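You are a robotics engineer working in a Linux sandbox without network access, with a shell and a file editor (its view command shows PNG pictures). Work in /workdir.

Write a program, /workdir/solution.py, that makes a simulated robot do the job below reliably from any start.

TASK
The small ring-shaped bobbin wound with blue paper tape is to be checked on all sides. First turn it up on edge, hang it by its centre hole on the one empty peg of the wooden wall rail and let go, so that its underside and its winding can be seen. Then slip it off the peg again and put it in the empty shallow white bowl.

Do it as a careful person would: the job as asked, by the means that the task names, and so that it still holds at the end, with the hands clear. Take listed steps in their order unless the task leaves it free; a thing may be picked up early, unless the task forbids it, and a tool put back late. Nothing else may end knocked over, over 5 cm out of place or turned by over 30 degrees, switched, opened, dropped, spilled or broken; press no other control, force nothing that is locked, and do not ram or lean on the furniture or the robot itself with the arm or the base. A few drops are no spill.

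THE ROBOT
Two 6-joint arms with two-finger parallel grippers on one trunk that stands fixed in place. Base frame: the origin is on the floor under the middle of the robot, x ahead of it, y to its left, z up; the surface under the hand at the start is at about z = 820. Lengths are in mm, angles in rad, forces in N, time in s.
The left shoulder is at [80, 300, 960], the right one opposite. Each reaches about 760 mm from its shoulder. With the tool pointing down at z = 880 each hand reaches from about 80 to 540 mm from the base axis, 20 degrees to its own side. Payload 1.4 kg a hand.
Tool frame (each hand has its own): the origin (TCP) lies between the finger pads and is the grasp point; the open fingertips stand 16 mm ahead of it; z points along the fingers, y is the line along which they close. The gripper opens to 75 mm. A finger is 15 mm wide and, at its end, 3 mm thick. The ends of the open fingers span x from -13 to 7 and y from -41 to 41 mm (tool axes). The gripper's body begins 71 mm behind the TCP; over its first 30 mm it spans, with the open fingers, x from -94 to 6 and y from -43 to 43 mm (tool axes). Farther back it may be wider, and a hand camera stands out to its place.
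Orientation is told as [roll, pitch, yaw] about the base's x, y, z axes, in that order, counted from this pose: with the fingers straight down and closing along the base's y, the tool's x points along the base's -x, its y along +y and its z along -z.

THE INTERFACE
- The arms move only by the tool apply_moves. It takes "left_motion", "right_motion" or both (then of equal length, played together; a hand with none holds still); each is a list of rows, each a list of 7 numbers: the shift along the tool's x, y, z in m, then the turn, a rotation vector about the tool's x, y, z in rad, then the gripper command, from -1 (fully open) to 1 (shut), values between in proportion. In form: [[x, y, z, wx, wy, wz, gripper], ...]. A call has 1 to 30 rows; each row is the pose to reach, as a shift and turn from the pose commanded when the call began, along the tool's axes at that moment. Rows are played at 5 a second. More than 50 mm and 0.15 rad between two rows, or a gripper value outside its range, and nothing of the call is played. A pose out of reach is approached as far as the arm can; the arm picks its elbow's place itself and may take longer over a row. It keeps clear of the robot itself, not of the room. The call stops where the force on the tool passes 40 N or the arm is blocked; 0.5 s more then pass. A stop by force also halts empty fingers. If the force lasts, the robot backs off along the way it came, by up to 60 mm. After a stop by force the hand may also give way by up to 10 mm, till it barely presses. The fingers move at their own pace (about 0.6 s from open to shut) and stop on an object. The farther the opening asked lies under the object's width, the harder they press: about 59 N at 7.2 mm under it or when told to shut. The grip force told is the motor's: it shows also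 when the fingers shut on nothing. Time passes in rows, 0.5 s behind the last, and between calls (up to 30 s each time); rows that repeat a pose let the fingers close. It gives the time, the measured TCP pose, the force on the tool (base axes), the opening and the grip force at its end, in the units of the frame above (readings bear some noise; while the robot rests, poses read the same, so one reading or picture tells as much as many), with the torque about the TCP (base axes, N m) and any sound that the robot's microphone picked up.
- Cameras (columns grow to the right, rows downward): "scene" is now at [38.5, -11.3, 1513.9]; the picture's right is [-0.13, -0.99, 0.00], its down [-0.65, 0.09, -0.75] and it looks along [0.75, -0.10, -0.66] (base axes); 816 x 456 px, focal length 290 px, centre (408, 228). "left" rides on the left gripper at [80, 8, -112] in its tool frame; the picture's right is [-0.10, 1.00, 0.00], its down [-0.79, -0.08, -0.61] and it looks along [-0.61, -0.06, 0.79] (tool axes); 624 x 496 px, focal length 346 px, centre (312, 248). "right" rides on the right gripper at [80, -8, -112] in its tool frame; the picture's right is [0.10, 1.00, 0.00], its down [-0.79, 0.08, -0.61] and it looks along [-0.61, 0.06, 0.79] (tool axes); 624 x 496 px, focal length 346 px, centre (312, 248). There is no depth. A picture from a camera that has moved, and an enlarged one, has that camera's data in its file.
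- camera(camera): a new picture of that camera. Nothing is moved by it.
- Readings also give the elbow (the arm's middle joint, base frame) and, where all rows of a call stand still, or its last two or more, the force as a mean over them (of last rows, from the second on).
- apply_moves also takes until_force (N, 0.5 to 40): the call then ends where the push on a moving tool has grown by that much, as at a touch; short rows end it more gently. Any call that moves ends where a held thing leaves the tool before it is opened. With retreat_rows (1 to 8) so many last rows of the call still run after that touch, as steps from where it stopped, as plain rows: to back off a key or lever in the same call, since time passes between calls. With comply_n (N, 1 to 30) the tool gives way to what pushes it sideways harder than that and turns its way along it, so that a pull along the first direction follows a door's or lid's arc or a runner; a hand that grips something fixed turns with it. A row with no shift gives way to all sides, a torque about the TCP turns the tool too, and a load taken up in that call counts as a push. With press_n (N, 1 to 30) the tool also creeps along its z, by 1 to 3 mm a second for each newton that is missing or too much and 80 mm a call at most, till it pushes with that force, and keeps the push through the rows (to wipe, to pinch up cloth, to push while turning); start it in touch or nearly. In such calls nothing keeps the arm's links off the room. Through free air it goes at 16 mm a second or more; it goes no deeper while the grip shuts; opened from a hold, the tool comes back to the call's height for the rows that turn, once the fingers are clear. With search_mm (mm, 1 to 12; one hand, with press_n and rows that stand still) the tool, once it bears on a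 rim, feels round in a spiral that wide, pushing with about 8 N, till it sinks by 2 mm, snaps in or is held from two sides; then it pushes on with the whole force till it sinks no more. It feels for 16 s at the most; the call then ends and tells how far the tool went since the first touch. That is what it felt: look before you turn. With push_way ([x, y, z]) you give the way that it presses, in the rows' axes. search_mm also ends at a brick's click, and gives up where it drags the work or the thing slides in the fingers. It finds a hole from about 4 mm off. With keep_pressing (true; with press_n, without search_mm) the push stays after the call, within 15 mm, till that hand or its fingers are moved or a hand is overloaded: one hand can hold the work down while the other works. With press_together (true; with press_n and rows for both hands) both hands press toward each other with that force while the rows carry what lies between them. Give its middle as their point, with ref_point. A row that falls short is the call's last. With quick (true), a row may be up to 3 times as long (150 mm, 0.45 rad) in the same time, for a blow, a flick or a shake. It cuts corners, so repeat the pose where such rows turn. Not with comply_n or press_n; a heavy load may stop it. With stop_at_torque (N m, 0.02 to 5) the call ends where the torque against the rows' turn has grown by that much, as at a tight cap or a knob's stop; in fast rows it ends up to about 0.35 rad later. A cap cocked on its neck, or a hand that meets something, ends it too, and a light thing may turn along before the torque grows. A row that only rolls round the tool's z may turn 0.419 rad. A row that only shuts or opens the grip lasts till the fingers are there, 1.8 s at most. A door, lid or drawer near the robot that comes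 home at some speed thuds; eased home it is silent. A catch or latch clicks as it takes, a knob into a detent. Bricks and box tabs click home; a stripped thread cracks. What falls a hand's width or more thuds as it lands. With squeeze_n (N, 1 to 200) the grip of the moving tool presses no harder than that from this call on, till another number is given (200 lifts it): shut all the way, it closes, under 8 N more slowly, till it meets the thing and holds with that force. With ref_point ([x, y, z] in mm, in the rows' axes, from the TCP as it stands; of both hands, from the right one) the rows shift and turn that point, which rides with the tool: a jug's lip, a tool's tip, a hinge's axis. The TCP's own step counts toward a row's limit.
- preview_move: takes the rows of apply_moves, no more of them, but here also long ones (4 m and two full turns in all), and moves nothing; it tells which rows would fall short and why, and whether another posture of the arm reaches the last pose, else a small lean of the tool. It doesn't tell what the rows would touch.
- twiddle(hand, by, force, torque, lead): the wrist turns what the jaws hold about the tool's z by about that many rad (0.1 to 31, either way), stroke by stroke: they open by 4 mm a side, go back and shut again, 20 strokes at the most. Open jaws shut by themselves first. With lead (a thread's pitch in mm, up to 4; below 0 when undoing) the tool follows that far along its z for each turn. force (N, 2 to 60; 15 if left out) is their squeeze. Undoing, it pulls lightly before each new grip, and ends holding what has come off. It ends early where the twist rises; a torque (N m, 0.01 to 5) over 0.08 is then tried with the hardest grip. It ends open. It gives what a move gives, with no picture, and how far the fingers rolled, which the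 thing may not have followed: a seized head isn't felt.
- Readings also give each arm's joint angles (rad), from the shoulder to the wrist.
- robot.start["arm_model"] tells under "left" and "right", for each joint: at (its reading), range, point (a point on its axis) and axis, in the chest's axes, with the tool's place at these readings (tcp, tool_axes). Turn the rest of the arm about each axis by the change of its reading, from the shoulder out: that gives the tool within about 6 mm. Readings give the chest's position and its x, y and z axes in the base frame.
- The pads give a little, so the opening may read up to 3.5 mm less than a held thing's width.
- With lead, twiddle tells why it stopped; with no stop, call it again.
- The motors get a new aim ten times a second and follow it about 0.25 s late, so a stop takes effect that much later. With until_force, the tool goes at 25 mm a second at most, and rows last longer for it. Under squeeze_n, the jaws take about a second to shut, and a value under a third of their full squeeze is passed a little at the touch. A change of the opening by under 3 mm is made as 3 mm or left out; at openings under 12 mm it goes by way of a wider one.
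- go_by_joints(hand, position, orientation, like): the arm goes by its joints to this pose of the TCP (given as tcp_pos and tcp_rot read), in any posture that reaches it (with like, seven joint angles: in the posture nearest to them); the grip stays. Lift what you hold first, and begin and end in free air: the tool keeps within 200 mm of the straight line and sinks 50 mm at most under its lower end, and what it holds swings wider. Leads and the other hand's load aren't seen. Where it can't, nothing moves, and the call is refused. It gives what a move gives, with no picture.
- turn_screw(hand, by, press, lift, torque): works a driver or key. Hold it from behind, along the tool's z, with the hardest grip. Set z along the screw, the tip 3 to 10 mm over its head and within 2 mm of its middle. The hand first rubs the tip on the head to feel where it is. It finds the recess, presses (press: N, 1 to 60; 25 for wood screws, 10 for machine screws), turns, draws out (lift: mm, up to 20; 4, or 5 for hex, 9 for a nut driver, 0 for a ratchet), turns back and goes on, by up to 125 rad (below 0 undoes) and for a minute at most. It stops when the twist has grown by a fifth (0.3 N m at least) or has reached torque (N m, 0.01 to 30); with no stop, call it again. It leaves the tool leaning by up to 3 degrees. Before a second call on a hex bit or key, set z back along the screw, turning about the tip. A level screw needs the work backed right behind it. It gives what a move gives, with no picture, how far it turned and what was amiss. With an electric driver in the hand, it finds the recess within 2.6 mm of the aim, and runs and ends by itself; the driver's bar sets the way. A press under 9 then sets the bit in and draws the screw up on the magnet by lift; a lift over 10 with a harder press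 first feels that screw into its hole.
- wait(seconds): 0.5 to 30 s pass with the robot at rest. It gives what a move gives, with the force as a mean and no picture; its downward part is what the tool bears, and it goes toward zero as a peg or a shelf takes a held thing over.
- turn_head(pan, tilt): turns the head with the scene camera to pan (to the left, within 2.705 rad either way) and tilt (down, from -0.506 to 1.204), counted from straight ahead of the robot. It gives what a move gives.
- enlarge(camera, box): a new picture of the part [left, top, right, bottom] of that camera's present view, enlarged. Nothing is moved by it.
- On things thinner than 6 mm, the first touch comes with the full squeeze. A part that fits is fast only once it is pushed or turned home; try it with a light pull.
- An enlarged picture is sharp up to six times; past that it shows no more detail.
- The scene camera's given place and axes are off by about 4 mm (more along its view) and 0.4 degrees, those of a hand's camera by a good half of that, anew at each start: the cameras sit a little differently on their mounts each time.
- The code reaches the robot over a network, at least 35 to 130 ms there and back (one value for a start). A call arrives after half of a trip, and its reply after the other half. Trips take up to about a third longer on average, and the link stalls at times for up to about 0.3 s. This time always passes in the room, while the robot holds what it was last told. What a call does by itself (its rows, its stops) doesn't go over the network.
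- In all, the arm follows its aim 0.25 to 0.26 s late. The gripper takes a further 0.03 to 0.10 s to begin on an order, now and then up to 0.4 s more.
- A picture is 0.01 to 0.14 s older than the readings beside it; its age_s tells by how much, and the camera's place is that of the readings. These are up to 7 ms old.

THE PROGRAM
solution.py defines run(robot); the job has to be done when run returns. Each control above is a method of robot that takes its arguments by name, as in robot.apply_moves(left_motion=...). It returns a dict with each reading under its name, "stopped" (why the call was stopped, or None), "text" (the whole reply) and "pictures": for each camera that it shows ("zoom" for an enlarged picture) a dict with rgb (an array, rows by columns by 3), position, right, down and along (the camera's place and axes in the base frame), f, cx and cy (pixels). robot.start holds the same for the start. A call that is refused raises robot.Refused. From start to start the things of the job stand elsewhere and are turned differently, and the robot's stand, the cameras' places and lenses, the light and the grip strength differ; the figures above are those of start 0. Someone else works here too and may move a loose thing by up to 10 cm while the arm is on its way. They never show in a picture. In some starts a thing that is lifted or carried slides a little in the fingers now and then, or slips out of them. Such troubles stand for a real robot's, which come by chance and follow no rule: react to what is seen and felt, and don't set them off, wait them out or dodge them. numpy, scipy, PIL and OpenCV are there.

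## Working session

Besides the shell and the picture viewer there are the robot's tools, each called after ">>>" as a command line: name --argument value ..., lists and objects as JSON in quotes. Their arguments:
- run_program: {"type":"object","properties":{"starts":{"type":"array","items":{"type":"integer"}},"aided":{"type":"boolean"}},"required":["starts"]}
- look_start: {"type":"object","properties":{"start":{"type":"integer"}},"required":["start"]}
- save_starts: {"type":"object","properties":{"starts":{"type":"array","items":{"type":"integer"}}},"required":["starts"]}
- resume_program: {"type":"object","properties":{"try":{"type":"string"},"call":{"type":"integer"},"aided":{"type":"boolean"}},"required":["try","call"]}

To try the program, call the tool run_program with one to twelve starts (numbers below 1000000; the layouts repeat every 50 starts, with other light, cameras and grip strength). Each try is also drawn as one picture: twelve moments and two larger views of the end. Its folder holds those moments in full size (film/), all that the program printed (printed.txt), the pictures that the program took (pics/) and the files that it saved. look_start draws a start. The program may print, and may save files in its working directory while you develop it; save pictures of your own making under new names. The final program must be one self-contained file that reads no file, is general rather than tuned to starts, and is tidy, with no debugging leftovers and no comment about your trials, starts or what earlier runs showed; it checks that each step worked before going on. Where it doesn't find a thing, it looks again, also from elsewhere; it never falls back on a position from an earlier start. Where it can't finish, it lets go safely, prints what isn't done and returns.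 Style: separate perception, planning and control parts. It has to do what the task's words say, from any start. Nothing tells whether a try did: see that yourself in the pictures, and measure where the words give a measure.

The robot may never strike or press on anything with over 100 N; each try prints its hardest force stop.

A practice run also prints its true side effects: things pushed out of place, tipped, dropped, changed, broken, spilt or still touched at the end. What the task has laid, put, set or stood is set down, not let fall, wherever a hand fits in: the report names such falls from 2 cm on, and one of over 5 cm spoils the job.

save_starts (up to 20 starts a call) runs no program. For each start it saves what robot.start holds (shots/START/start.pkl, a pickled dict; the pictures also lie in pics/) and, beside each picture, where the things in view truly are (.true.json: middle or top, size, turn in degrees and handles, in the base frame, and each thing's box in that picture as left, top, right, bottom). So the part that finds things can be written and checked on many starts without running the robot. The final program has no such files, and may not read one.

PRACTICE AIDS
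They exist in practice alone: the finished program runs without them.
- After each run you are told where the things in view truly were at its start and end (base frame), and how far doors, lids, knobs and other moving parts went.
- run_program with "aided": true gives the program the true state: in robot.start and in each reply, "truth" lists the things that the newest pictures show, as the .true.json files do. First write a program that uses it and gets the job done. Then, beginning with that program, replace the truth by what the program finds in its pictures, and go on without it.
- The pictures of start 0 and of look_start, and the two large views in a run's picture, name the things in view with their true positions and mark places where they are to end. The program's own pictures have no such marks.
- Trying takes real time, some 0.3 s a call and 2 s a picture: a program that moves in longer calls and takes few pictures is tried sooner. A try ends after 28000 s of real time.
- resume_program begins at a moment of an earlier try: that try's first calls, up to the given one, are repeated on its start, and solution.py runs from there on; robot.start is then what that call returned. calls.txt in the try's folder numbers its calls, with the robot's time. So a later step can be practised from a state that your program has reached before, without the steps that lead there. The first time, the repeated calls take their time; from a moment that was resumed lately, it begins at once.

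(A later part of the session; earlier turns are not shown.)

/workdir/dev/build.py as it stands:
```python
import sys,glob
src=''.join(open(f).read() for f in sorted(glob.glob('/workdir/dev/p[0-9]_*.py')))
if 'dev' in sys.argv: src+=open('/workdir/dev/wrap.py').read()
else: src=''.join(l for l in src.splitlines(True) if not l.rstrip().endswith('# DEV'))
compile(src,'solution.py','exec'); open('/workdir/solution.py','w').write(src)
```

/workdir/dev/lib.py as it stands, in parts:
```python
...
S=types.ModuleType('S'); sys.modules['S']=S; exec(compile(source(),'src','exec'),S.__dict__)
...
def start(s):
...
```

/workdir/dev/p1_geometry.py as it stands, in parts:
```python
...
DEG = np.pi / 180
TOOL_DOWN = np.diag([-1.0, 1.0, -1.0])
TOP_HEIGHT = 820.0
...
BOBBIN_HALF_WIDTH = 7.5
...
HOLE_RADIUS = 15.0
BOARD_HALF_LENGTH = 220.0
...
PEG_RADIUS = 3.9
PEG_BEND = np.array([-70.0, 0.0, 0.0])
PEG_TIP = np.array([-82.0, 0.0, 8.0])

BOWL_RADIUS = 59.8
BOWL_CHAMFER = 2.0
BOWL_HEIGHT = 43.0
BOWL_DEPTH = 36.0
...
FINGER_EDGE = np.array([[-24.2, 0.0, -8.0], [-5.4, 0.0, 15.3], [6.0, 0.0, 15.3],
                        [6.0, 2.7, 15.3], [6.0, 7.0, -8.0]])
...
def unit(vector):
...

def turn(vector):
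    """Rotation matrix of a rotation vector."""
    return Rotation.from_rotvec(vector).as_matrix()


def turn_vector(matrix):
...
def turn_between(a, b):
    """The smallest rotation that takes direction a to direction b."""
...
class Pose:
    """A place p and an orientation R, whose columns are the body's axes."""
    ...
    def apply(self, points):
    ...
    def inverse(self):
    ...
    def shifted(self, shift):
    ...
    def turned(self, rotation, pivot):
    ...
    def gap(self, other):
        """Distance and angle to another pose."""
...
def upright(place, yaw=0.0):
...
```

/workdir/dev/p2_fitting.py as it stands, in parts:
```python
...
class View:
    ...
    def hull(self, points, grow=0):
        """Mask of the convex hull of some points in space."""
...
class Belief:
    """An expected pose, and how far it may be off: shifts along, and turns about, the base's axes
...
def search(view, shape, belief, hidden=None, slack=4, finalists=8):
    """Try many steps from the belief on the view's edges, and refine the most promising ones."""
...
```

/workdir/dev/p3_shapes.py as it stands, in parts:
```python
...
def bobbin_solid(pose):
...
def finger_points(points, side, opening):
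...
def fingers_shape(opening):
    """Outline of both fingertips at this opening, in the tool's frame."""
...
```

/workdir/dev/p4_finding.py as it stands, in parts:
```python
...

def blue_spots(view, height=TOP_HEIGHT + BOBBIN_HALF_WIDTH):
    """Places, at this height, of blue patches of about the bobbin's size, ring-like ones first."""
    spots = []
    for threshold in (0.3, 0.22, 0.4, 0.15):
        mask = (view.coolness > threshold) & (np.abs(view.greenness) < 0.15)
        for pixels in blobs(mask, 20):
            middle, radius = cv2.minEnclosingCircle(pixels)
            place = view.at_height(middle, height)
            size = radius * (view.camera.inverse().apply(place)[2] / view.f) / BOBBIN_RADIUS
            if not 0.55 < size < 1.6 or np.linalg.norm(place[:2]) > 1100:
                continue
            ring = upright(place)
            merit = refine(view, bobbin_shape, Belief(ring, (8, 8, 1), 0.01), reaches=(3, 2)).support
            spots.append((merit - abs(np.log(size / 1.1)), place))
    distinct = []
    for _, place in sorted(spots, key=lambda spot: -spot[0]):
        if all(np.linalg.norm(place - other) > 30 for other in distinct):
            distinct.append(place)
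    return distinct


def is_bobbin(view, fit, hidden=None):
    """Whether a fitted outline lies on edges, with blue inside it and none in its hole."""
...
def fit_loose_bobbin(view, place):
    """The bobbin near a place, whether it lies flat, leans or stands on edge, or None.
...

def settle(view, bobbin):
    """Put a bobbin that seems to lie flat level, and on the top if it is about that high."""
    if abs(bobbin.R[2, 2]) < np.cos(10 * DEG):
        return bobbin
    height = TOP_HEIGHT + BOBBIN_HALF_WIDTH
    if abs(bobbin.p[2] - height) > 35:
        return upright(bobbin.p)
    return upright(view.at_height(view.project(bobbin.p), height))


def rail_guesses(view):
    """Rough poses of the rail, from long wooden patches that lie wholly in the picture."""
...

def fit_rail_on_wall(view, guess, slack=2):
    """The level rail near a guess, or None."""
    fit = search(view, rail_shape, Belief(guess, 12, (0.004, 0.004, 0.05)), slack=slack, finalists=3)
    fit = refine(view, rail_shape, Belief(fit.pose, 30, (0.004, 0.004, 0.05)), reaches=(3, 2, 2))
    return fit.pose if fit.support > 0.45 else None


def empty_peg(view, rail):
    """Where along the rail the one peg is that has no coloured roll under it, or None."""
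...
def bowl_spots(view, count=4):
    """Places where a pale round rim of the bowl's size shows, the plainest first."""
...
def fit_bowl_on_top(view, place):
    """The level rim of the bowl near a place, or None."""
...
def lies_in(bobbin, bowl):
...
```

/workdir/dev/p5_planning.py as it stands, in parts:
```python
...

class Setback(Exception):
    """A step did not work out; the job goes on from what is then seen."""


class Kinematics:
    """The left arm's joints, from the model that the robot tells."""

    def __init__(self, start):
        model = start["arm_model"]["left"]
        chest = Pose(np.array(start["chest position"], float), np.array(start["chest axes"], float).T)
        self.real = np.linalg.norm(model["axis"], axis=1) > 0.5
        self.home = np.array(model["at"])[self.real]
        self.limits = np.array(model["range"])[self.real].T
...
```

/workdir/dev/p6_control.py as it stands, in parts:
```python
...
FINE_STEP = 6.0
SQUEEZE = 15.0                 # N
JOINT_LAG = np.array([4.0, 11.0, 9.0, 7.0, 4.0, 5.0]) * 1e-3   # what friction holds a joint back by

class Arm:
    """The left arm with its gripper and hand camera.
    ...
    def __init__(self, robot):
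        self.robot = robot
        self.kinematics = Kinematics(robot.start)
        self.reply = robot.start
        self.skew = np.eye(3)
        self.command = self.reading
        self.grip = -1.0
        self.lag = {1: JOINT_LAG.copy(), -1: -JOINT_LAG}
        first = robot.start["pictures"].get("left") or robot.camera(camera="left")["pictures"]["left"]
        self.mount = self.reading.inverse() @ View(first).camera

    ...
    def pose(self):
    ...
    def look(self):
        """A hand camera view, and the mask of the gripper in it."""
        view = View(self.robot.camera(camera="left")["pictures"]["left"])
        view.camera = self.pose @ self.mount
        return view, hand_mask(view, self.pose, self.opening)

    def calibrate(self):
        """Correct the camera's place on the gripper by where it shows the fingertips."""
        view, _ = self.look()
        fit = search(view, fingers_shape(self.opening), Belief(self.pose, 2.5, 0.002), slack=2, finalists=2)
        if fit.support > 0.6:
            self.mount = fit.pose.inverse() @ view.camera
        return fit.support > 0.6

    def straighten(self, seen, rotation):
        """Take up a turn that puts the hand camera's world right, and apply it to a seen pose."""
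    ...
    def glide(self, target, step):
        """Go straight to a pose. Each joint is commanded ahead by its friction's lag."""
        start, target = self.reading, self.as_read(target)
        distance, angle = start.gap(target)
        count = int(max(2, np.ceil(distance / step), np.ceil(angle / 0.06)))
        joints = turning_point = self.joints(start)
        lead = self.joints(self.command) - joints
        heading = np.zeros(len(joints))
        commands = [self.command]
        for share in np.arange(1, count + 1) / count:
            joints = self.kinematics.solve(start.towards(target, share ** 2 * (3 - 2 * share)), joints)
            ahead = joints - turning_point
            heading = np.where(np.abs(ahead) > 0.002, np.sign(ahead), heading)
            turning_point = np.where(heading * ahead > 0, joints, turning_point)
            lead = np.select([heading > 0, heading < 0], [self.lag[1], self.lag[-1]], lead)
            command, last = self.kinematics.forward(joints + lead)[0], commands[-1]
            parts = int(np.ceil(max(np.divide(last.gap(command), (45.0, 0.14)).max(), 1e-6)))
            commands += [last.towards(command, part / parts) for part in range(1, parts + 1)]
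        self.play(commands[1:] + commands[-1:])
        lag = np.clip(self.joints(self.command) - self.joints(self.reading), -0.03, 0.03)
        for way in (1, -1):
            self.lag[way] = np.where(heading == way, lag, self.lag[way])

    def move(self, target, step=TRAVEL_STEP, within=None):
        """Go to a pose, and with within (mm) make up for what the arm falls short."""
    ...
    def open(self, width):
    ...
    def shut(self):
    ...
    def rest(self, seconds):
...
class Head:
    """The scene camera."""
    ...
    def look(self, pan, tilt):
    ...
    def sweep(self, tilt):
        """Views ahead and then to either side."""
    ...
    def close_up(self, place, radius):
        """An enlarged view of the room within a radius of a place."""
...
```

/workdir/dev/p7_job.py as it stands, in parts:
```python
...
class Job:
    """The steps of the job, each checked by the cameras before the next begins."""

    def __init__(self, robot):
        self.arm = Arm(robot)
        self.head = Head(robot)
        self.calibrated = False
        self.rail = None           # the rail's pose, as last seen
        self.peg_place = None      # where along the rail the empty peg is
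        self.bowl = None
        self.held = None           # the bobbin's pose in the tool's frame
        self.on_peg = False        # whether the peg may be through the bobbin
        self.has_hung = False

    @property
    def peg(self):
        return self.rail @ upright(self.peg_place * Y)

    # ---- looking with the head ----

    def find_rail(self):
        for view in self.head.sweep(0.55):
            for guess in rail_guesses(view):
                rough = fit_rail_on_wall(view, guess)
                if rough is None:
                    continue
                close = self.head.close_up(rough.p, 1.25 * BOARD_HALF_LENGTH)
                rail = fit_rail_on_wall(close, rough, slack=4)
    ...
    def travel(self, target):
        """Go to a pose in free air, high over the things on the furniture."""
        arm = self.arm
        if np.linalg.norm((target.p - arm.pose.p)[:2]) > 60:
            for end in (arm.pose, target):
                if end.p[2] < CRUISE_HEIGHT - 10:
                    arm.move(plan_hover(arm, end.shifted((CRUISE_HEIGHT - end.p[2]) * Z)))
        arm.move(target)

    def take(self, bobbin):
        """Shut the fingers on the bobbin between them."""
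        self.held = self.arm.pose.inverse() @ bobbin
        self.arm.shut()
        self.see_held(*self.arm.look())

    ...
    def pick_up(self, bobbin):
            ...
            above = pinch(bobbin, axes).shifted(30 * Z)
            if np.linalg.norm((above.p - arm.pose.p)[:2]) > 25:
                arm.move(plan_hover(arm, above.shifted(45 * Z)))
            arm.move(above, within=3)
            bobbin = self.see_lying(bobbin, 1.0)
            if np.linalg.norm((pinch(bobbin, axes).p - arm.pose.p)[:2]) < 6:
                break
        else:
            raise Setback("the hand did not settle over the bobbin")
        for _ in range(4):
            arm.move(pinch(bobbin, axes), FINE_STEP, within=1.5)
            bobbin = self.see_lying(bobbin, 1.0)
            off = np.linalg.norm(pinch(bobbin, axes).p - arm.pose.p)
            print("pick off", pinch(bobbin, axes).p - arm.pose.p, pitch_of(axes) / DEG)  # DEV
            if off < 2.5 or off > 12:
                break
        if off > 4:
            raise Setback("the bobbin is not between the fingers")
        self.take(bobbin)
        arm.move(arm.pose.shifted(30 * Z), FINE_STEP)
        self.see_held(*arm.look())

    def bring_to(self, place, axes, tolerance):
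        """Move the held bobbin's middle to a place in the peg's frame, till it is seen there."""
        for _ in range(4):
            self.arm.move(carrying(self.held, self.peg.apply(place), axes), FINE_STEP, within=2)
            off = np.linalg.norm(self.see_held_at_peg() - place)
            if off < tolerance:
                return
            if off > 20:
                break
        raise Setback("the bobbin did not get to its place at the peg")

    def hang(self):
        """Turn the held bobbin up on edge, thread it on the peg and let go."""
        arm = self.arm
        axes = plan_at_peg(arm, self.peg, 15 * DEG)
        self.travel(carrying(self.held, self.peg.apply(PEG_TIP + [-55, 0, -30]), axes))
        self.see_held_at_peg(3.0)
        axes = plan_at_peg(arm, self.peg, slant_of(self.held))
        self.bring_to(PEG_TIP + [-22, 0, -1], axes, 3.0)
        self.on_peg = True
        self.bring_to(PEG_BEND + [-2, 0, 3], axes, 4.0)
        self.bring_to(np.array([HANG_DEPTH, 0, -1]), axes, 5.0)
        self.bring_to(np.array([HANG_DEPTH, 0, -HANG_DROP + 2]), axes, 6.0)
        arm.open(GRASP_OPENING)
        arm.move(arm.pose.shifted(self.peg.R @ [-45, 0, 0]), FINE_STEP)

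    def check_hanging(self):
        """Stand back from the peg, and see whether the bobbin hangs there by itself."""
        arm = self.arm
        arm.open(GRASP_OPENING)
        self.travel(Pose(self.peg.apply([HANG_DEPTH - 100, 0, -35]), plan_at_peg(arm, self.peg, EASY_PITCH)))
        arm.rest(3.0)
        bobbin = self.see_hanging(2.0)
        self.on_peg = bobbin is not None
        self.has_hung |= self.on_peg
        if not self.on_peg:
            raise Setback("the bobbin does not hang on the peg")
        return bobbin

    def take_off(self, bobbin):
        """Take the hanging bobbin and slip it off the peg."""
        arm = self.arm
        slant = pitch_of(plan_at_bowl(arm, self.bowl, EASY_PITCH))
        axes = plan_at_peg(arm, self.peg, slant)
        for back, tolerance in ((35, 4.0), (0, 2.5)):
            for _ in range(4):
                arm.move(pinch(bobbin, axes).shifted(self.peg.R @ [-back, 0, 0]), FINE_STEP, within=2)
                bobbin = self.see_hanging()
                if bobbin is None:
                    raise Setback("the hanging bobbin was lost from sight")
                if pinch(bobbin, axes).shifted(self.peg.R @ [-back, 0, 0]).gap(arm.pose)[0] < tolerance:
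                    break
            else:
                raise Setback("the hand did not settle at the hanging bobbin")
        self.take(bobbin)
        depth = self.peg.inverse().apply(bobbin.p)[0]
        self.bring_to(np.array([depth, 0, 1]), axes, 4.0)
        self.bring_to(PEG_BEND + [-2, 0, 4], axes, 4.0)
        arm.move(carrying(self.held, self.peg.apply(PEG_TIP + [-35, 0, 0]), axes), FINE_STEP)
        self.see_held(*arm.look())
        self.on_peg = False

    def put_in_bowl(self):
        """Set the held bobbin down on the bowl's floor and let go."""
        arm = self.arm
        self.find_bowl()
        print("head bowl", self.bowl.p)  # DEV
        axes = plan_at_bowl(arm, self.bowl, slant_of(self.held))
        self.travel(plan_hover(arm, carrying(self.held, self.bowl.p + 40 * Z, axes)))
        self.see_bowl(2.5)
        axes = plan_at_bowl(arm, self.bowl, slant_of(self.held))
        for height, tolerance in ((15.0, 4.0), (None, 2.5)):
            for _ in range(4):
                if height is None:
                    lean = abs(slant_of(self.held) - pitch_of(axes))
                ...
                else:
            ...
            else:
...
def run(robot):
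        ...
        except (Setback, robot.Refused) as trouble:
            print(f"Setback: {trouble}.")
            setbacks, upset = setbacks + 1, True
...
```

```bash
cd /workdir; for s in 2 4 5 6; do echo "== $s"; grep -v "^rail\|^hanging\|^at peg" runs/009_start$s/dev.txt | sed 's/dish [-0-9,/]* //' | awk '/head bowl/{f=1} f||/pick off|head|lying/' | cut -c1-130; done
```

```text
== 2
head peg [ 746.7  394.9 1115. ]
head bobbin [370.2 124.7 827.5] [0. 0. 1.] bowl [494.4  10.6 864.9]
[13] 376,126,827/0 [15] 376,126,827/0 dish 501,12,842/0 lying [ 8.5 -1.   3.7] 0.982155762574051
[17] 376,126,827/0 lying [ 0.5 -0.4 -0.9] 0.9700466162980764
[19] 376,126,827/0 lying [ 0.4 -0.8 -0.9] 0.9551878229664277
pick off [ 0.9 -0.4 -0.6] 22.0
head bowl [494.5  10.7 864.8]
[74] 494,14,900/1 held [-1.2 -0.  13.4] 21.123948738709114 0.9435286510128053 42.3
bowl [ 6.6 -3.3  2.5] [-0.5  0.1 -0. ] 0.9128355324211272 133
[78] 496,14,883/1 held [-1.2 -0.1 13.3] 21.09363593114884 0.9384521574261934 42.3
bowl [ 0.1 -0.7  0.8] [-0.2 -0.3 -0. ] 0.9038007378455343 126
bowl off [-2.8  1.2  2.8] 21.123948738709114
[80] 498,12,881/1 held [-1.2 -0.1 13.3] 21.06204049606901 0.9366591603131411 42.3
bowl [-0.3  0.4 -1.7] [-0.1  0.1  0. ] 0.9115515375387822 127
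bowl off [-1.4 -0.4  1.1] 21.123948738709114
[83] 498,13,836/0 held [-2.  -0.1 14.2] 20.670814665548153 0.7891450320946077 42.3
bowl [ 1.4  0.3 -0.6] [0.4 0.8 0. ] 0.8045488621223367 112
bowl off [-1.  -0.6 -0.4] 21.123948738709114
head bobbin [495.8  11.5 827.5] [0. 0. 1.] bowl [493.3  10.5 864.8]
Done: the bobbin has hung on the peg and now lies in the bowl.
== 4
head peg [ 751.1  335.  1117.3]
head bobbin [366.1  38.1 827.5] [0. 0. 1.] bowl [498.3 -34.8 869. ]
[13] 366,49,827/0 [15] 366,49,827/0 dish 501,-24,842/0 lying [-0.5  9.8  2.3] 0.9587732083619582
[17] 366,49,827/0 lying [ 1.   0.2 -0.5] 0.9501556927911057
[20] 366,49,827/0 lying [-0.6 -2.6 -1.2] 0.9168138096267855
pick off [ 0.2 -2.4 -1.4] 22.0
[23] 366,49,827/0 lying [-0.3 -0.2  0.2] 0.9177007728100401
pick off [-0.3 -0.1  1.5] 22.0
head bowl [498.3 -34.8 869. ]
[67] 489,-29,906/1 held [-2.1 -0.  11.6] 22.115948806018096 0.8904218343540038 43.7
bowl [ 2.8  9.  -3.4] [-0.9  0.3  0.2] 0.8702066983188631 138
[69] 499,-24,879/1 held [-2.  -0.  11.3] 21.932811319751757 0.9334614611713153 43.7
bowl [0.6 0.8 0.1] [0.3 0.3 0. ] 0.8437359558529787 125
bowl off [-1.1 -1.1 -0.8] 22.115948806018096
[72] 501,-21,836/1 held [-2.4  0.  11.5] 21.664986206244837 0.7014639208891669 43.7
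bowl [-1.3 -2.8 -0.8] [-0.1  0.4 -0. ] 0.8075943311179514 112
bowl off [ 1.6  1.9 -0.1] 22.115948806018096
head bobbin [507.7 -31.8 827.5] [0. 0. 1.] bowl [493.8 -31.6 865.3]
Done: the bobbin has hung on the peg and now lies in the bowl.
== 5
head peg [ 751.9  352.1 1117.3]
head bobbin [451.9 167.3 827.5] [0. 0. 1.] bowl [401.2  11.3 863.3]
[13] 452,162,827/0 [15] 452,162,827/0 dish 400,6,842/0 lying [-2.2 -7.2  1.8] 0.9791273660203252
[17] 452,162,827/0 lying [-0.8 -1.3 -0.7] 0.9731523132949271
[19] 452,162,827/0 lying [ 0.6  0.1 -0.7] 0.9566389335544586
pick off [ 0.6  0.1 -1.2] 22.0
head bowl [401.2  11.3 863.5]
[67] 402,12,902/1 held [-0.6  0.  13.7] 20.625671618540466 0.9549900451023905 42.3
bowl [-3.4 -6.9  2.1] [-0.4  0.3 -0. ] 0.9183578623788449 136
[69] 399,8,881/1 held [-0.6  0.  13.6] 20.59826314969863 0.950707404081055 42.3
bowl [-0.3 -0.5 -0. ] [-0.1 -0.1 -0. ] 0.9133365957751107 126
bowl off [0.  1.5 1.2] 20.625671618540466
[71] 399,7,837/0 held [-0.6  0.1 13.5] 20.637645863434656 0.910587548240187 42.3
bowl [-0.  -0.8 -0.4] [-0.1  0.7 -0. ] 0.8480409653787694 123
bowl off [0.5 0.4 1. ] 20.625671618540466
head bobbin [404.   12.4 827.5] [0. 0. 1.] bowl [401.1  11.3 863.6]
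Done: the bobbin has hung on the peg and now lies in the bowl.
== 6
head peg [ 696.8  347.6 1111.4]
head bobbin [311.6 106.3 827.5] [0. 0. 1.] bowl [469.8  35.7 861.1]
[13] 319,107,827/0 [15] 319,107,827/0 dish 476,35,842/0 lying [ 9.7 -4.6  4.2] 0.951948877959033
[17] 319,107,827/0 lying [ 0.8  0.3 -0.2] 0.9636007428112819
[19] 319,107,827/0 lying [ 0.  -1.7 -0.6] 0.9314112233328361
pick off [-0.2 -2.  -0.6] 22.0
head bowl [469.7  35.7 861.2]
[65] 469,39,896/3 held [-0.6 -0.1 18.8] 22.869556418234517 0.9479574927822871 41.4
bowl [ 7.5 -4.6  6. ] [-0.3  0.1  0. ] 0.9491746319379096 134
[67] 474,36,880/1 held [-0.7 -0.1 19. ] 22.857122743089874 0.9524428182886023 41.4
bowl [ 0.4 -0.1 -0.1] [-0.1 -0.1  0. ] 0.9384701427367867 130
bowl off [-0.5 -0.2 -0.2] 22.869556418234513
[69] 474,37,836/1 held [-1.6 -0.2 20. ] 22.6468004430215 0.7786666961722242 41.4
bowl [-0.1 -0.6 -0.7] [ 0.   0.5 -0. ] 0.8158548831897052 116
bowl off [ 0.5  0.1 -0.5] 22.869556418234513
head bobbin [470.8  37.5 827.5] [0. 0. 1.] bowl [469.8  35.8 861.1]
Done: the bobbin has hung on the peg and now lies in the bowl.
```

```bash
cd /workdir/dev; mkdir -p old; cp p[0-9]_*.py old/; python3 - <<'EOF'
s=open('p5_planning.py').read()
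a=s.index('class Setback('); b=s.index('class Kinematics')
s=s[:a]+s[b:]
open('p5_planning.py','w').write(s)
EOF
git mv 2>/dev/null; mv p7_job.py p8_job.py; mv p6_control.py p7_control.py; mv p5_planning.py p6_planning.py
cat > p5_looking.py <<'EOF'
# ======================================================================================
# Perception: what is known of the room, and the looks that keep it up to date
# ======================================================================================

class Setback(Exception):
    """A step did not work out; the job goes on from what is then seen."""


class Lookout:
    """Finds the things with the head camera, and places them against the hand with the hand's.

    A doubt tells how far a thing may be from where it is expected: 1 after a short move."""

    def __init__(self, head, arm):
        self.head, self.arm = head, arm
        self.rail = None
        self.peg_place = None      # where along the rail the empty peg is
        self.bowl = None
        self.held = None           # the bobbin's pose in the tool's frame

    @property
    def peg(self):
        return self.rail @ upright(self.peg_place * Y)

    @property
    def held_at_peg(self):
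        """Where the held bobbin's middle is in the peg's frame."""
        return self.peg.inverse().apply(self.arm.pose.apply(self.held.p))

    def find_rail(self):
        for view in self.head.sweep(0.55):
            for guess in rail_guesses(view):
                rough = fit_rail_on_wall(view, guess, slack=2)
                if rough is None:
                    continue
                close = self.head.close_up(rough.p, 1.25 * BOARD_HALF_LENGTH)
                rail = fit_rail_on_wall(close, rough, slack=4)
                place = empty_peg(close, rail) if rail else None
                if place is not None:
                    self.rail, self.peg_place = rail, place
                    print("head peg", self.peg.apply([-35, 0, 4]))  # DEV
                    return
        raise Setback("the rail's empty peg was not seen")

    def find_bowl(self):
        for view in self.head.sweep(0.9):
            for spot in bowl_spots(view):
                bowl = fit_bowl_on_top(self.head.close_up(spot, 230), spot)
                if bowl:
                    self.bowl = bowl
                    print("head bowl", self.bowl.p)  # DEV
                    return
        raise Setback("the bowl was not seen")

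    def find_bobbin(self):
        for view in self.head.sweep(0.9):
            for spot in blue_spots(view, TOP_HEIGHT + BOBBIN_HALF_WIDTH)[:4]:
                bobbin = fit_loose_bobbin(self.head.close_up(spot, 100), spot)
                if bobbin:
                    print("head bobbin", bobbin.p, bobbin.R[:, 2])  # DEV
                    return settle(view, bobbin)
        raise Setback("the bobbin was not seen")

    def see_lying(self, expected, doubt=1.0):
        """The lying bobbin. Its known axis tells how the hand truly stands."""
        view, hidden = self.arm.look()
        pivot = self.arm.pose.p

        def beliefs():
            yield Belief(expected, 6 * doubt, 0.025 * doubt, pivot)
            for spot in blue_spots(view, expected.p[2])[:3]:
                yield Belief(Pose(spot, expected.R), 10, 0.05, pivot)

        for belief in beliefs():
            fit = search(view, bobbin_shape, belief, hidden, finalists=3)
            if is_bobbin(view, fit, hidden):
                print("lying", fit.pose.p - expected.p, round(fit.support, 2))  # DEV
                return self.arm.straighten(fit.pose, turn_between(fit.pose.R[:, 2], expected.R[:, 2]))
        raise Setback("the bobbin is not under the hand")

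    def see_held(self, in_plain_view=True):
        """Measure how the bobbin sits in the fingers. Gives the view, and what hand and bobbin hide."""
        if not self.arm.gripping:
            raise Setback("the bobbin is not in the fingers")
        view, hidden = self.arm.look()
        tool = self.arm.pose
        if in_plain_view:
            self.held = tool.inverse() @ fit_held_bobbin(view, tool @ self.held, hidden)
            print("held", self.held.p, round(slant_of(self.held) / DEG), round(overlap(self.held), 1), self.arm.opening, end=" ")  # DEV
        return view, hidden | view.hull(bobbin_solid(tool @ self.held), 4)

    def see_rail(self, view, hidden, doubt):
        """Place the rail against the hand. Its known axes tell how the hand truly stands."""
        belief = Belief(self.rail, 4 * doubt, 0.02 * doubt, self.arm.pose.p)
        fit = search(view, rail_shape, belief, hidden)
        print("rail", fit.pose.apply(self.peg_place * Y + PEG_TIP) - self.peg.apply(PEG_TIP), turn_vector(fit.pose.R @ self.rail.R.T) / DEG, round(fit.support, 2), fit.count, end=" ")  # DEV
        if fit.support < 0.55 or fit.count < 50:
            raise Setback("the hand camera did not see the rail")
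        self.rail = self.arm.straighten(fit.pose, self.rail.R @ fit.pose.R.T)
        view.camera = self.arm.camera

    def see_held_at_peg(self, doubt=1.0):
        self.see_rail(*self.see_held(), doubt)
        print("at peg", self.held_at_peg)  # DEV
        return self.held_at_peg

    def see_hanging(self, doubt=1.0):
        """The bobbin if it hangs on the peg, or None."""
        view, hidden = self.arm.look()
        blue = cv2.dilate((view.coolness > 0.25).astype(np.uint8), np.ones((7, 7))).astype(bool)
        self.see_rail(view, hidden | blue, doubt)
        expected = self.peg @ Pose(np.array([HANG_DEPTH, 0.0, -HANG_DROP]), turn_between(Z, X))
        fit = search(view, bobbin_shape, Belief(expected, (14, 4, 4), 0.12), hidden, finalists=4)
        place = self.peg.inverse().apply(fit.pose.p)
        print("hanging", place, self.peg.R.T @ fit.pose.R[:, 2], round(fit.support, 2))  # DEV
        threaded = place[0] > PEG_TIP[0] and np.hypot(*place[1:]) < HANG_DROP + 5
        return fit.pose if threaded and is_bobbin(view, fit, hidden) else None

    def see_bowl(self, view, hidden, doubt=1.0):
        """Place the bowl against the hand. Its level rim tells how the hand truly stands."""
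        belief = Belief(self.bowl, 5 * doubt, 0.025 * doubt, self.arm.pose.p)
        fit = search(view, bowl_shape, belief, hidden)
        print("bowl", fit.pose.p - self.bowl.p, turn_vector(fit.pose.R @ self.bowl.R.T) / DEG, round(fit.support, 2), fit.count)  # DEV
        if fit.support < 0.55 or fit.count < 40:
            raise Setback("the bowl is not under the hand")
        self.bowl = self.arm.straighten(fit.pose, turn_between(fit.pose.R[:, 2], Z))


EOF
cat > p6_planning.py <<'EOF'
# ======================================================================================
# Planning
# ======================================================================================

GRASP_OPENING = 64.0
BOWL_OPENING = 54.0
LYING_OVERLAP = 13.5           # how far the fingertips reach down a lying bobbin's winding
HANGING_OVERLAP = 17.0         # on the peg nothing is behind it, so they reach past it
LEAST_OVERLAP = 9.0            # a hold that has slid to less is taken anew
PAD_MIDDLE = np.array([-2.0, 0.0, 9.5])
EASY_PITCH = 22 * DEG          # the wedge-shaped fingers stand upright at this pitch
STEEPEST_PITCH = 49 * DEG      # beyond it the hand camera comes near the top
SPARES = (18, 12, 6)           # how much of the arm's span is left unused, if it can be
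JOINT_MARGIN = 0.09


class Kinematics:
    """The left arm's joints, from the model that the robot tells."""

    def __init__(self, start):
        model = start["arm_model"]["left"]
        chest_axes = np.array(start["chest axes"], float).T
        chest = Pose(np.array(start["chest position"], float), chest_axes)
        self.real = np.linalg.norm(model["axis"], axis=1) > 0.5
        self.home = np.array(model["at"])[self.real]
        self.limits = np.array(model["range"])[self.real].T
        self.points = chest.apply(np.array(model["point"])[self.real])
        self.axes = unit(np.array(model["axis"])[self.real] @ chest.R.T)
        tool_axes = turn(turn_vector(np.array(model["tool_axes"]).T))
        self.tool = chest @ Pose(np.array(model["tcp"], float), tool_axes)
        self.span = np.linalg.norm(np.diff(self.points[1:4], axis=0), axis=1).sum()

    def forward(self, joints):
        """The tool's pose, and a point on and the direction of each joint's axis."""
        link, points, axes = Pose(np.zeros(3), np.eye(3)), [], []
        for point, axis, angle in zip(self.points, self.axes, joints - self.home):
            points.append(link.apply(point))
            axes.append(link.R @ axis)
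            link = link.turned(turn(angle * axes[-1]), points[-1])
        return link @ self.tool, np.array(points), np.array(axes)

    def solve(self, pose, joints):
        """The joint angles, from these on, that come nearest to a pose."""
        for _ in range(40):
            tool, points, axes = self.forward(joints)
            error = np.r_[pose.p - tool.p, 250 * turn_vector(pose.R @ tool.R.T)]
            if np.linalg.norm(error) < 0.05:
                break
            jacobian = np.c_[np.cross(axes, tool.p - points), 250 * axes].T
            change = np.linalg.solve(jacobian.T @ jacobian + 100 * np.eye(6), jacobian.T @ error)
            change *= min(1.0, 0.4 / max(np.abs(change).max(), 1e-9))
            joints = np.clip(joints + change, *self.limits)
        return joints

    def reaches(self, pose, spare):
        """Whether the arm gets to a pose, off its joints' ends and with so much span to spare."""
        joints = self.solve(pose, self.home)
        tool, points, _ = self.forward(joints)
        distance, angle = tool.gap(pose)
        stretch = np.linalg.norm(points[3] - points[1])
        return (distance < 1 and angle < 0.01 and stretch < self.span - spare
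                and np.abs(joints - self.limits).min() > JOINT_MARGIN)

    def bearing(self, place):
        """The direction in which a place lies from the shoulder."""
        return np.arctan2(*(place - self.points[0])[1::-1])


def attitude(yaw, pitch):
    """Tool axes with the fingers closing level, pitched forward from straight down."""
    return turn(yaw * Z) @ turn(-pitch * Y) @ TOOL_DOWN


def pitch_of(axes):
    """The pitch of tool axes whose fingers close level."""
    return np.arctan2(-axes[2, 0], -axes[2, 2])


def slant_of(held):
    """The pitch at which a bobbin that is held so, in the tool's frame, would be level."""
    axis = held.R[:, 2] * np.sign(held.R[2, 2])
    return np.arctan2(axis[0], axis[2])


def overlap(held):
    """How far the fingertips reach over the winding of a bobbin that is held so."""
    onward = turn(slant_of(held) * Y) @ Z
    return np.max((FINGER_EDGE - held.p) @ onward) + BOBBIN_HALF_WIDTH


def pinch(bobbin, axes, depth):
    """The tool pose, with these axes, that holds the bobbin across its winding with this overlap."""
    held = Pose(PAD_MIDDLE, axes.T @ bobbin.R)
    held = held.shifted((overlap(held) - depth) * turn(slant_of(held) * Y) @ Z)
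    return carrying(held, bobbin.p, axes)


def carrying(held, place, axes):
    """The tool pose, with these axes, that brings the held bobbin's middle to a place."""
    return Pose(place - axes @ held.p, axes)


def standing_on(held, place, axes):
    """The tool pose with the held bobbin over a place, and it or a fingertip at its height."""
    lowest = np.min((np.vstack([bobbin_solid(held), FINGER_EDGE]) - held.p) @ axes[2])
    return carrying(held, place - lowest * Z, axes)


def gripper_points(opening):
    """Points on the outside of the fingers and the hand camera, in the tool's frame."""
    tip = np.array([[6, 3, 16], [0, 3, 16], [-6, 3, 16]])
    base = np.array([[7, 25, -56], [-35, 25, -56], [-80, 15, -56]])
    finger = np.linspace(tip, base, 9).reshape(-1, 3)
    corners = [[x, y, z] for x in (-1, 1) for y in (-1, 1) for z in (-1, 1)]
    camera = np.array([80, 8, -112]) + 16 * np.array(corners)
    return np.vstack([finger_points(finger, 1, opening), finger_points(finger, -1, opening), camera])


def bowl_clearance(tool, bowl):
    """How far the open gripper stays from the bowl's wall."""
    points = tool.apply(gripper_points(GRASP_OPENING)) - bowl.p
    radius = BOWL_RADIUS + 0.4 * np.minimum(points[:, 2], 0)
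    return np.min(np.maximum(np.abs(np.linalg.norm(points[:, :2], axis=1) - radius), points[:, 2]))


def plan_pick(arm, bobbin, bowl):
    """The tool pose for taking the lying bobbin: in reach, clear of the bowl, and easy."""
    bearing, normal = arm.kinematics.bearing(bobbin.p), bobbin.R[:, 2]
    options = []
    for swing in np.arange(-60, 61, 10) * DEG:
        for pitch in np.arange(1 * DEG, STEEPEST_PITCH, 3 * DEG):
            axes = attitude(bearing + swing, pitch)
            askew = axes[:, 1] @ normal
            axes = turn_between(axes[:, 1], unit(axes[:, 1] - askew * normal)) @ axes
            grasp = pinch(bobbin, axes, LYING_OVERLAP)
            slant = slant_of(grasp.inverse() @ bobbin)
            cost = (0.3 * abs(swing) + abs(pitch - EASY_PITCH) + abs(slant - EASY_PITCH)
                    + 4 * abs(askew) + 0.08 * max(0.0, 14 - bowl_clearance(grasp, bowl)))
            if abs(slant) < 55 * DEG:
                options.append((cost, grasp))
    options.sort(key=lambda option: option[0])
    for spare in SPARES:
        for _, grasp in options[:120]:
            if arm.reaches(grasp, spare) and arm.reaches(grasp.shifted(30 * Z), spare):
                return grasp
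    raise Setback("the bobbin lies out of reach")


def nearest_attitude(arm, yaw, wish, low, high, places):
    """The tool axes, with the pitch nearest to the wish, that the arm has at all of the places."""
    pitches = sorted(np.r_[np.clip(wish, low, high), np.arange(low, high, 2 * DEG)],
                     key=lambda pitch: abs(pitch - wish))
    for spare in SPARES:
        for pitch in pitches:
            if all(arm.reaches(Pose(place, attitude(yaw, pitch)), spare) for place in places):
                return attitude(yaw, pitch)
    raise Setback("the place is out of reach")


def plan_at_peg(arm, peg, slant, places):
    """Tool axes for these places in the peg's frame, with the bobbin as upright as reach allows."""
    yaw = np.arctan2(peg.R[1, 0], peg.R[0, 0])
    return nearest_attitude(arm, yaw, np.pi / 2 + slant, 60 * DEG, 125 * DEG, peg.apply(places))


def plan_at_bowl(arm, bowl, slant):
    """Tool axes for working in the bowl, with the bobbin as level as reach allows."""
    yaw = arm.kinematics.bearing(bowl.p)
    places = upright(bowl.p, yaw).apply([[-5, 0, -20], [-8, 0, 25]])
    return nearest_attitude(arm, yaw, slant, 5 * DEG, STEEPEST_PITCH, places)


def plan_hover(arm, pose):
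    """This pose or, if it is out of easy reach, the nearest one that is drawn in or leans out."""
    bearing = arm.kinematics.bearing(pose.p)
    outward = np.array([np.cos(bearing), np.sin(bearing), 0.0])
    drawn_in = [pose.shifted(-back * outward) for back in np.arange(0, 200, 8)]
    leaning = [pose.turned(turn(lean * np.cross(outward, Z)), pose.p)
               for lean in np.arange(5, 45, 5) * DEG]
    for option in drawn_in + leaning:
        if arm.reaches(option, SPARES[0]):
            return option
    raise Setback("there is no way to get over the place")


EOF
cat > p8_job.py <<'EOF'
# ======================================================================================
# The job
# ======================================================================================

MOST_STEPS = 40
MOST_SETBACKS = 8
CRUISE_HEIGHT = TOP_HEIGHT + 120
# Places in the peg's frame: of the bobbin's middle on its way along the peg, and of the tool.
BEFORE_TIP = PEG_TIP + [-22, 0, -1]
OVER_BEND = PEG_BEND + [-2, 0, 4]
ALONG_PEG = np.array([BEFORE_TIP - 20 * X, [HANG_DEPTH - 8, 0, -HANG_DROP]])
STAND_OFF = PEG_TIP + [-65, 0, -35]


class Job:
    """The steps of the job, each checked by the cameras before the next begins."""

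    def __init__(self, robot):
        self.arm = Arm(robot)
        self.eyes = Lookout(Head(robot), self.arm)
        self.taken_from = None     # the tool's pose when it last took the lying bobbin
        self.on_peg = False        # whether the peg may be through the bobbin
        self.has_hung = False
        self.was_set_down = False

    def advance(self):
        """Do the next step from the state that things are in, and tell whether the job is done."""
        if self.eyes.rail is None:
            self.eyes.find_rail()
        if self.arm.gripping and self.has_hung:
            self.put_in_bowl()
        elif self.arm.gripping:
            self.hang()
        elif self.on_peg:
            self.take_off(self.check_hanging())
        else:
            self.eyes.find_bowl()
            bobbin = self.eyes.find_bobbin()
            if self.was_set_down and lies_in(bobbin, self.eyes.bowl):
                return True
            self.pick_up(bobbin)
        return False

    def pick_up(self, bobbin):
        """Take the bobbin from where it lies, and lift it."""
        arm, eyes = self.arm, self.eyes
        grasp = plan_pick(arm, bobbin, eyes.bowl)
        self.travel(plan_hover(arm, grasp.shifted(75 * Z)))
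        arm.calibrate()
        sunk = lies_in(bobbin, eyes.bowl)
        arm.open(BOWL_OPENING if sunk else GRASP_OPENING)
        bobbin = eyes.see_lying(bobbin, 2.5)
        rise = (45 if sunk else 30) * Z
        for _ in range(4):
            grasp = plan_pick(arm, bobbin, eyes.bowl)
            if level_distance(grasp.p, arm.pose.p) > 40:
                arm.move(plan_hover(arm, grasp.shifted(75 * Z)))
            arm.move(grasp.shifted(rise), within=3)
            bobbin = eyes.see_lying(bobbin)
            grasp = pinch(bobbin, grasp.R, LYING_OVERLAP)
            if level_distance(grasp.p, arm.pose.p) < 6:
                break
        else:
            raise Setback("the hand did not settle over the bobbin")
        for _ in range(3):
            arm.move(grasp, FINE_STEP, within=1.5)
            if not sunk:
                bobbin = eyes.see_lying(bobbin)
                grasp = pinch(bobbin, grasp.R, LYING_OVERLAP)
            off = grasp.gap(arm.pose)[0]
            print("pick off", grasp.p - arm.pose.p, round(pitch_of(grasp.R) / DEG))  # DEV
            if not 2 < off < 10:
                break
        if off > 4:
            raise Setback("the bobbin is not between the fingers")
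        self.taken_from = arm.pose
        self.take(bobbin)
        arm.move(arm.pose.shifted(rise), FINE_STEP)
        eyes.see_held()
        print()  # DEV
        if overlap(eyes.held) < LEAST_OVERLAP:
            self.put_back()
            raise Setback("the bobbin slid in the fingers")

    def hang(self):
        """Turn the held bobbin up on edge, thread it on the peg and let go."""
        arm, eyes = self.arm, self.eyes
        self.face_peg()
        eyes.see_held_at_peg(3.0)
        axes = plan_at_peg(arm, eyes.peg, slant_of(eyes.held), ALONG_PEG)
        self.bring_to(BEFORE_TIP, axes, 4.0)
        self.on_peg = True
        self.bring_to(OVER_BEND, axes, 5.0)
        self.bring_to([HANG_DEPTH, 0, -1], axes, 6.0)
        self.bring_to([HANG_DEPTH, 0, 2 - HANG_DROP], axes, 6.0)
        self.leave_peg()

    def check_hanging(self):
        """Stand off from the peg, and see whether the bobbin hangs there by itself."""
        self.face_peg()
        self.eyes.find_bowl()
        self.arm.rest(2.0)
        bobbin = self.eyes.see_hanging(2.0)
        if bobbin is None:
            self.on_peg = False
            raise Setback("the bobbin does not hang on the peg")
        self.has_hung = True
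        return bobbin

    def take_off(self, bobbin):
        """Take the hanging bobbin and slip it off the peg."""
        arm, eyes = self.arm, self.eyes
        slant = pitch_of(plan_at_bowl(arm, eyes.bowl, EASY_PITCH))
        axes = plan_at_peg(arm, eyes.peg, slant, ALONG_PEG)
        for back, tolerance in ((35, 4.0), (0, 2.5)):
            offset = eyes.peg.R @ [-back, 0, 0]
            for _ in range(4):
                arm.move(pinch(bobbin, axes, HANGING_OVERLAP).shifted(offset), FINE_STEP, within=2)
                bobbin = eyes.see_hanging()
                if bobbin is None:
                    raise Setback("the hanging bobbin was lost from sight")
                if pinch(bobbin, axes, HANGING_OVERLAP).shifted(offset).gap(arm.pose)[0] < tolerance:
                    break
            else:
                raise Setback("the hand did not settle at the hanging bobbin")
        self.take(bobbin)
        self.bring_to([eyes.held_at_peg[0], 0, 0], axes, 5.0)
        if overlap(eyes.held) < LEAST_OVERLAP:
            raise Setback("the bobbin slid in the fingers")
        self.bring_to(OVER_BEND, axes, 5.0)
        arm.move(carrying(eyes.held, eyes.peg.apply(BEFORE_TIP), axes), FINE_STEP)
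        eyes.see_held()
        print()  # DEV
        self.on_peg = False

    def put_in_bowl(self):
        """Set the held bobbin down on the bowl's floor and let go."""
        arm, eyes = self.arm, self.eyes
        axes = plan_at_bowl(arm, eyes.bowl, slant_of(eyes.held))
        self.travel(plan_hover(arm, standing_on(eyes.held, eyes.bowl.p + 35 * Z, axes)))
        eyes.see_bowl(*eyes.see_held(), 2.5)
        axes = plan_at_bowl(arm, eyes.bowl, slant_of(eyes.held))
        for height in (8.0, 1.0 - BOWL_DEPTH):
            for _ in range(3):
                arm.move(standing_on(eyes.held, eyes.bowl.p + height * Z, axes), FINE_STEP, within=2.5)
                eyes.see_bowl(*eyes.see_held(in_plain_view=height > 0))
                off = standing_on(eyes.held, eyes.bowl.p + height * Z, axes).gap(arm.pose)[0]
                print("bowl off", standing_on(eyes.held, eyes.bowl.p + height * Z, axes).p - arm.pose.p, round(pitch_of(axes) / DEG))  # DEV
                if off < 4:
                    break
            if off > 8:
                raise Setback("the bobbin did not get to its place at the bowl")
        arm.open(BOWL_OPENING)
        self.was_set_down = True
        self.stand_clear()

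    def take(self, bobbin):
        """Shut the fingers on the bobbin between them."""
        self.eyes.held = self.arm.pose.inverse() @ bobbin
        self.was_set_down = False
        self.arm.shut()
        if not self.arm.gripping:
            raise Setback("the fingers did not shut on the bobbin")

    def put_back(self):
        """Set the held bobbin down where it was taken from."""
        arm, there = self.arm, self.taken_from
        self.travel(plan_hover(arm, there.shifted(30 * Z)))
        arm.move(there.shifted(max(0.0, LYING_OVERLAP - overlap(self.eyes.held)) * Z), FINE_STEP)
        arm.open(BOWL_OPENING)

    def bring_to(self, place, axes, tolerance):
        """Move the held bobbin's middle to a place in the peg's frame, till it is seen there."""
        for _ in range(4):
            target = carrying(self.eyes.held, self.eyes.peg.apply(place), axes)
            self.arm.move(target, FINE_STEP, within=3)
            off = np.linalg.norm(self.eyes.see_held_at_peg() - place)
            if off < tolerance:
                return
            if off > 20:
                break
        raise Setback("the bobbin did not get to its place at the peg")

    def face_peg(self):
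        """Go to where the hand camera has the peg in view."""
        peg = self.eyes.peg
        self.travel(Pose(peg.apply(STAND_OFF), plan_at_peg(self.arm, peg, 15 * DEG, [STAND_OFF])))

    def leave_peg(self):
        """Draw back along the peg. A held bobbin is let go first if the peg will carry it."""
        arm, peg = self.arm, self.eyes.peg
        place = self.eyes.held_at_peg
        if not arm.gripping or (place[0] > PEG_BEND[0] and np.hypot(*place[1:]) < HOLE_RADIUS):
            arm.open(GRASP_OPENING)
        if place[0] > BEFORE_TIP[0] + 5:
            arm.move(arm.pose.shifted(peg.R @ [BEFORE_TIP[0] - place[0], 0, 0]), 2 * FINE_STEP)
        self.on_peg = not arm.gripping

    def travel(self, target):
        """Go to a pose in free air, high over the things on the furniture."""
        arm = self.arm
        if level_distance(target.p, arm.pose.p) > 60:
            if arm.pose.p[2] < TOP_HEIGHT + BOWL_HEIGHT:
                arm.move(arm.pose.shifted(40 * Z), 2 * FINE_STEP)
            for end in (arm.pose, target):
                if end.p[2] < CRUISE_HEIGHT - 10:
                    arm.move(plan_hover(arm, end.shifted((CRUISE_HEIGHT - end.p[2]) * Z)))
        arm.move(target)

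    def stand_clear(self):
        """Take the hand up and ahead of its shoulder, out of the head camera's way."""
        shoulder = self.arm.kinematics.points[0]
        place = np.array([shoulder[0] + 340, shoulder[1] + 20, CRUISE_HEIGHT + 40])
        self.travel(Pose(place, attitude(0.0, 35 * DEG)))

    def recover(self):
        """After a setback, get the hand into free air and look anew for what it is to go to."""
        if self.on_peg:
            self.leave_peg()
            return
        if not self.arm.gripping:
            self.arm.open(GRASP_OPENING)
        self.stand_clear()
        if self.arm.gripping:
            self.eyes.find_bowl() if self.has_hung else self.eyes.find_rail()

    def give_up(self):
        """Leave the bobbin where it is safe, and take the hand away."""
        if self.on_peg:
            self.leave_peg()
        if self.arm.gripping:
            self.put_back()
        self.stand_clear()


def run(robot):
    job = Job(robot)
    setbacks, upset = 0, False
    for _ in range(MOST_STEPS):
        try:
            if upset:
                job.recover()
            upset = False
            if job.advance():
                print("Done: the bobbin has hung on the peg and now lies in the bowl.")
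                return
        except (Setback, robot.Refused) as trouble:
            print(f"Setback: {trouble}.")
            setbacks, upset = setbacks + 1, True
            if setbacks == MOST_SETBACKS:
                break
    try:
        job.give_up()
    except (Setback, robot.Refused) as trouble:
        print(f"Not done: the hand is not clear, as {trouble}.")
    if not job.has_hung:
        print("Not done: the bobbin has not hung on the peg.")
    print("Not done: the bobbin was not seen to lie in the bowl.")
EOF
python3 - <<'EOF'
def sub(f,a,b):
    s=open(f).read(); assert s.count(a)==1,(f,a,s.count(a)); open(f,'w').write(s.replace(a,b))
sub('p1_geometry.py','PEG_TIP = np.array([-82.0, 0.0, 8.0])\n','''PEG_TIP = np.array([-82.0, 0.0, 8.0])
HANG_DEPTH = -45.0             # where along the peg the bobbin is left, from the board
HANG_DROP = HOLE_RADIUS - PEG_RADIUS
''')
sub('p1_geometry.py','def turn(vector):','''def level_distance(a, b):
    return np.linalg.norm((a - b)[:2])


def turn(vector):''')
sub('p4_finding.py','def blue_spots(view, height=TOP_HEIGHT + BOBBIN_HALF_WIDTH):','def blue_spots(view, height):')
sub('p4_finding.py','def fit_rail_on_wall(view, guess, slack=2):','def fit_rail_on_wall(view, guess, slack):')
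sub('p4_finding.py','def settle(view, bobbin):','''def fit_held_bobbin(view, expected, hidden):
    """The bobbin in the fingers, which may have slid from where it is expected."""
    for doubt in (1, 3):
        belief = Belief(expected, 3 * doubt, 0.08 * doubt)
        fit = search(view, bobbin_shape, belief, hidden, finalists=3)
        if is_bobbin(view, fit, hidden):
            return fit.pose
    raise Setback("the held bobbin was not seen")


def settle(view, bobbin):''')
f='p7_control.py'
sub(f,'JOINT_LAG = np.array([4.0, 11.0, 9.0, 7.0, 4.0, 5.0]) * 1e-3','JOINT_LAG = np.array([3.6, 12.4, 8.6, 7.0, 3.8, 3.8]) * 1e-3')
sub(f,'''        self.lag = {1: JOINT_LAG.copy(), -1: -JOINT_LAG}
        first''','''        self.sag = np.zeros(6)     # what each joint lags by besides, whichever way it turns
        self.calibrated = False
        first''')
sub(f,'''                self.lag = {1: JOINT_LAG.copy(), -1: -JOINT_LAG}
''','''                self.sag = np.zeros(6)
''')
sub(f,'''            lead = np.select([heading > 0, heading < 0], [self.lag[1], self.lag[-1]], lead)''','''            lead = np.where(heading, self.sag + heading * JOINT_LAG, lead)''')
sub(f,'''        lag = np.clip(self.joints(self.command) - self.joints(self.reading), -0.03, 0.03)
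        for way in (1, -1):
            self.lag[way] = np.where(heading == way, lag, self.lag[way])
''','''        surprise = self.joints(self.command) - self.joints(self.reading) - lead
        self.sag = np.clip(self.sag + 0.4 * np.abs(heading) * surprise, -0.015, 0.015)
''')
sub(f,'''    @property
    def opening(self):''','''    @property
    def camera(self):
        return self.pose @ self.mount

    @property
    def opening(self):''')
sub(f,'view.camera = self.pose @ self.mount','view.camera = self.camera')
sub(f,'''        view, _ = self.look()
        fit = search(view, fingers_shape(self.opening), Belief(self.pose, 2.5, 0.002), slack=2, finalists=2)
        if fit.support > 0.6:
            self.mount = fit.pose.inverse() @ view.camera
        return fit.support > 0.6
''','''        if self.calibrated:
            return
        view, _ = self.look()
        belief = Belief(self.pose, 2.5, 0.002)
        fit = search(view, fingers_shape(self.opening), belief, slack=2, finalists=2)
        print("mount", self.pose.inverse().apply(fit.pose.p), round(fit.support, 2))  # DEV
        if fit.support > 0.6:
            self.mount, self.calibrated = fit.pose.inverse() @ view.camera, True
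''')
sub(f,'SQUEEZE = 15.0','SQUEEZE = 30.0')
EOF
cat > t_plan.py <<'EOF'
from lib import *
import time
class R:
    def __init__(s,d): s.start=d
for s in range(40):
    d,T=start(s);arm=S.Arm(R(d));t=time.time()
    bowl=S.upright(T['bowl']+[0,0,36]);b=S.upright(T['ring']);peg=S.upright(T['peg']+[35,0,-4])
    g=S.plan_pick(arm,b,bowl);ax=g.R;p=S.pitch_of(ax)
    yaw=np.arctan2(-ax[0,1],ax[1,1])-arm.kinematics.bearing(b.p)
    pb=S.pitch_of(S.plan_at_bowl(arm,bowl,S.EASY_PITCH))
    D=lambda a:round(S.pitch_of(a)/S.DEG)
    print(s,'pick',D(ax),'sw',round(yaw/S.DEG),'clr',round(S.bowl_clearance(g,bowl)),'peg',D(S.plan_at_peg(arm,peg,.26,[S.STAND_OFF])),D(S.plan_at_peg(arm,peg,p,S.ALONG_PEG)),D(S.plan_at_peg(arm,peg,pb,S.ALONG_PEG)),'bowl',round(pb/S.DEG),round(time.time()-t,1),end=' | ' if s%2==0 else '\n')
EOF
python3 t_plan.py; python3 build.py dev
```

```text
0 pick 22 sw 0 clr 67 peg 105 112 118 bowl 39 0.2 | 1 pick 22 sw 0 clr 94 peg 105 112 123 bowl 33 0.1
2 pick 22 sw 0 clr 57 peg 105 112 112 bowl 22 0.0 | 3 pick 22 sw -10 clr 13 peg 105 112 112 bowl 22 0.0
4 pick 22 sw 0 clr 50 peg 105 112 113 bowl 23 0.0 | 5 pick 22 sw 0 clr 48 peg 105 112 112 bowl 22 0.0
6 pick 22 sw 0 clr 62 peg 105 112 112 bowl 22 0.0 | 7 pick 22 sw 0 clr 44 peg 105 112 112 bowl 22 0.0
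8 pick 22 sw 0 clr 67 peg 105 112 112 bowl 22 0.0 | 9 pick 22 sw 0 clr 26 peg 105 112 112 bowl 22 0.0
10 pick 22 sw 0 clr 56 peg 105 112 125 bowl 35 0.1 | 11 pick 22 sw 0 clr 85 peg 105 112 115 bowl 25 0.1
12 pick 22 sw 0 clr 35 peg 105 112 112 bowl 22 0.0 | 13 pick 22 sw 0 clr 38 peg 105 112 125 bowl 43 0.2
14 pick 22 sw 0 clr 40 peg 105 112 112 bowl 22 0.0 | 15 pick 22 sw 0 clr 23 peg 105 112 117 bowl 27 0.1
16 pick 22 sw 0 clr 81 peg 105 112 125 bowl 37 0.1 | 17 pick 22 sw 0 clr 14 peg 105 112 112 bowl 22 0.0
18 pick 22 sw 0 clr 77 peg 105 112 112 bowl 22 0.0 | 19 pick 22 sw 0 clr 40 peg 105 112 112 bowl 22 0.0
20 pick 22 sw 0 clr 25 peg 105 112 112 bowl 22 0.0 | 21 pick 22 sw 0 clr 99 peg 105 112 121 bowl 31 0.1
22 pick 22 sw 0 clr 60 peg 105 112 112 bowl 22 0.0 | 23 pick 22 sw 0 clr 36 peg 105 112 112 bowl 22 0.0
24 pick 22 sw 0 clr 47 peg 105 112 112 bowl 22 0.0 | 25 pick 22 sw 0 clr 52 peg 105 112 119 bowl 29 0.1
26 pick 22 sw 0 clr 34 peg 105 112 112 bowl 22 0.0 | 27 pick 22 sw 0 clr 29 peg 105 112 112 bowl 22 0.0
28 pick 22 sw 0 clr 81 peg 105 112 125 bowl 45 0.2 | 29 pick 22 sw 0 clr 49 peg 105 112 121 bowl 31 0.1
30 pick 22 sw -50 clr 17 peg 105 112 117 bowl 27 0.1 | 31 pick 22 sw 0 clr 51 peg 105 112 112 bowl 22 0.0
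32 pick 22 sw 0 clr 28 peg 105 112 112 bowl 22 0.0 | Traceback (most recent call last):
  File "/workdir/dev/t_plan.py", line 8, in <module>
    g=S.plan_pick(arm,b,bowl);ax=g.R;p=S.pitch_of(ax)
  File "src", line 916, in plan_pick
S.Setback: the bobbin lies out of reach
```

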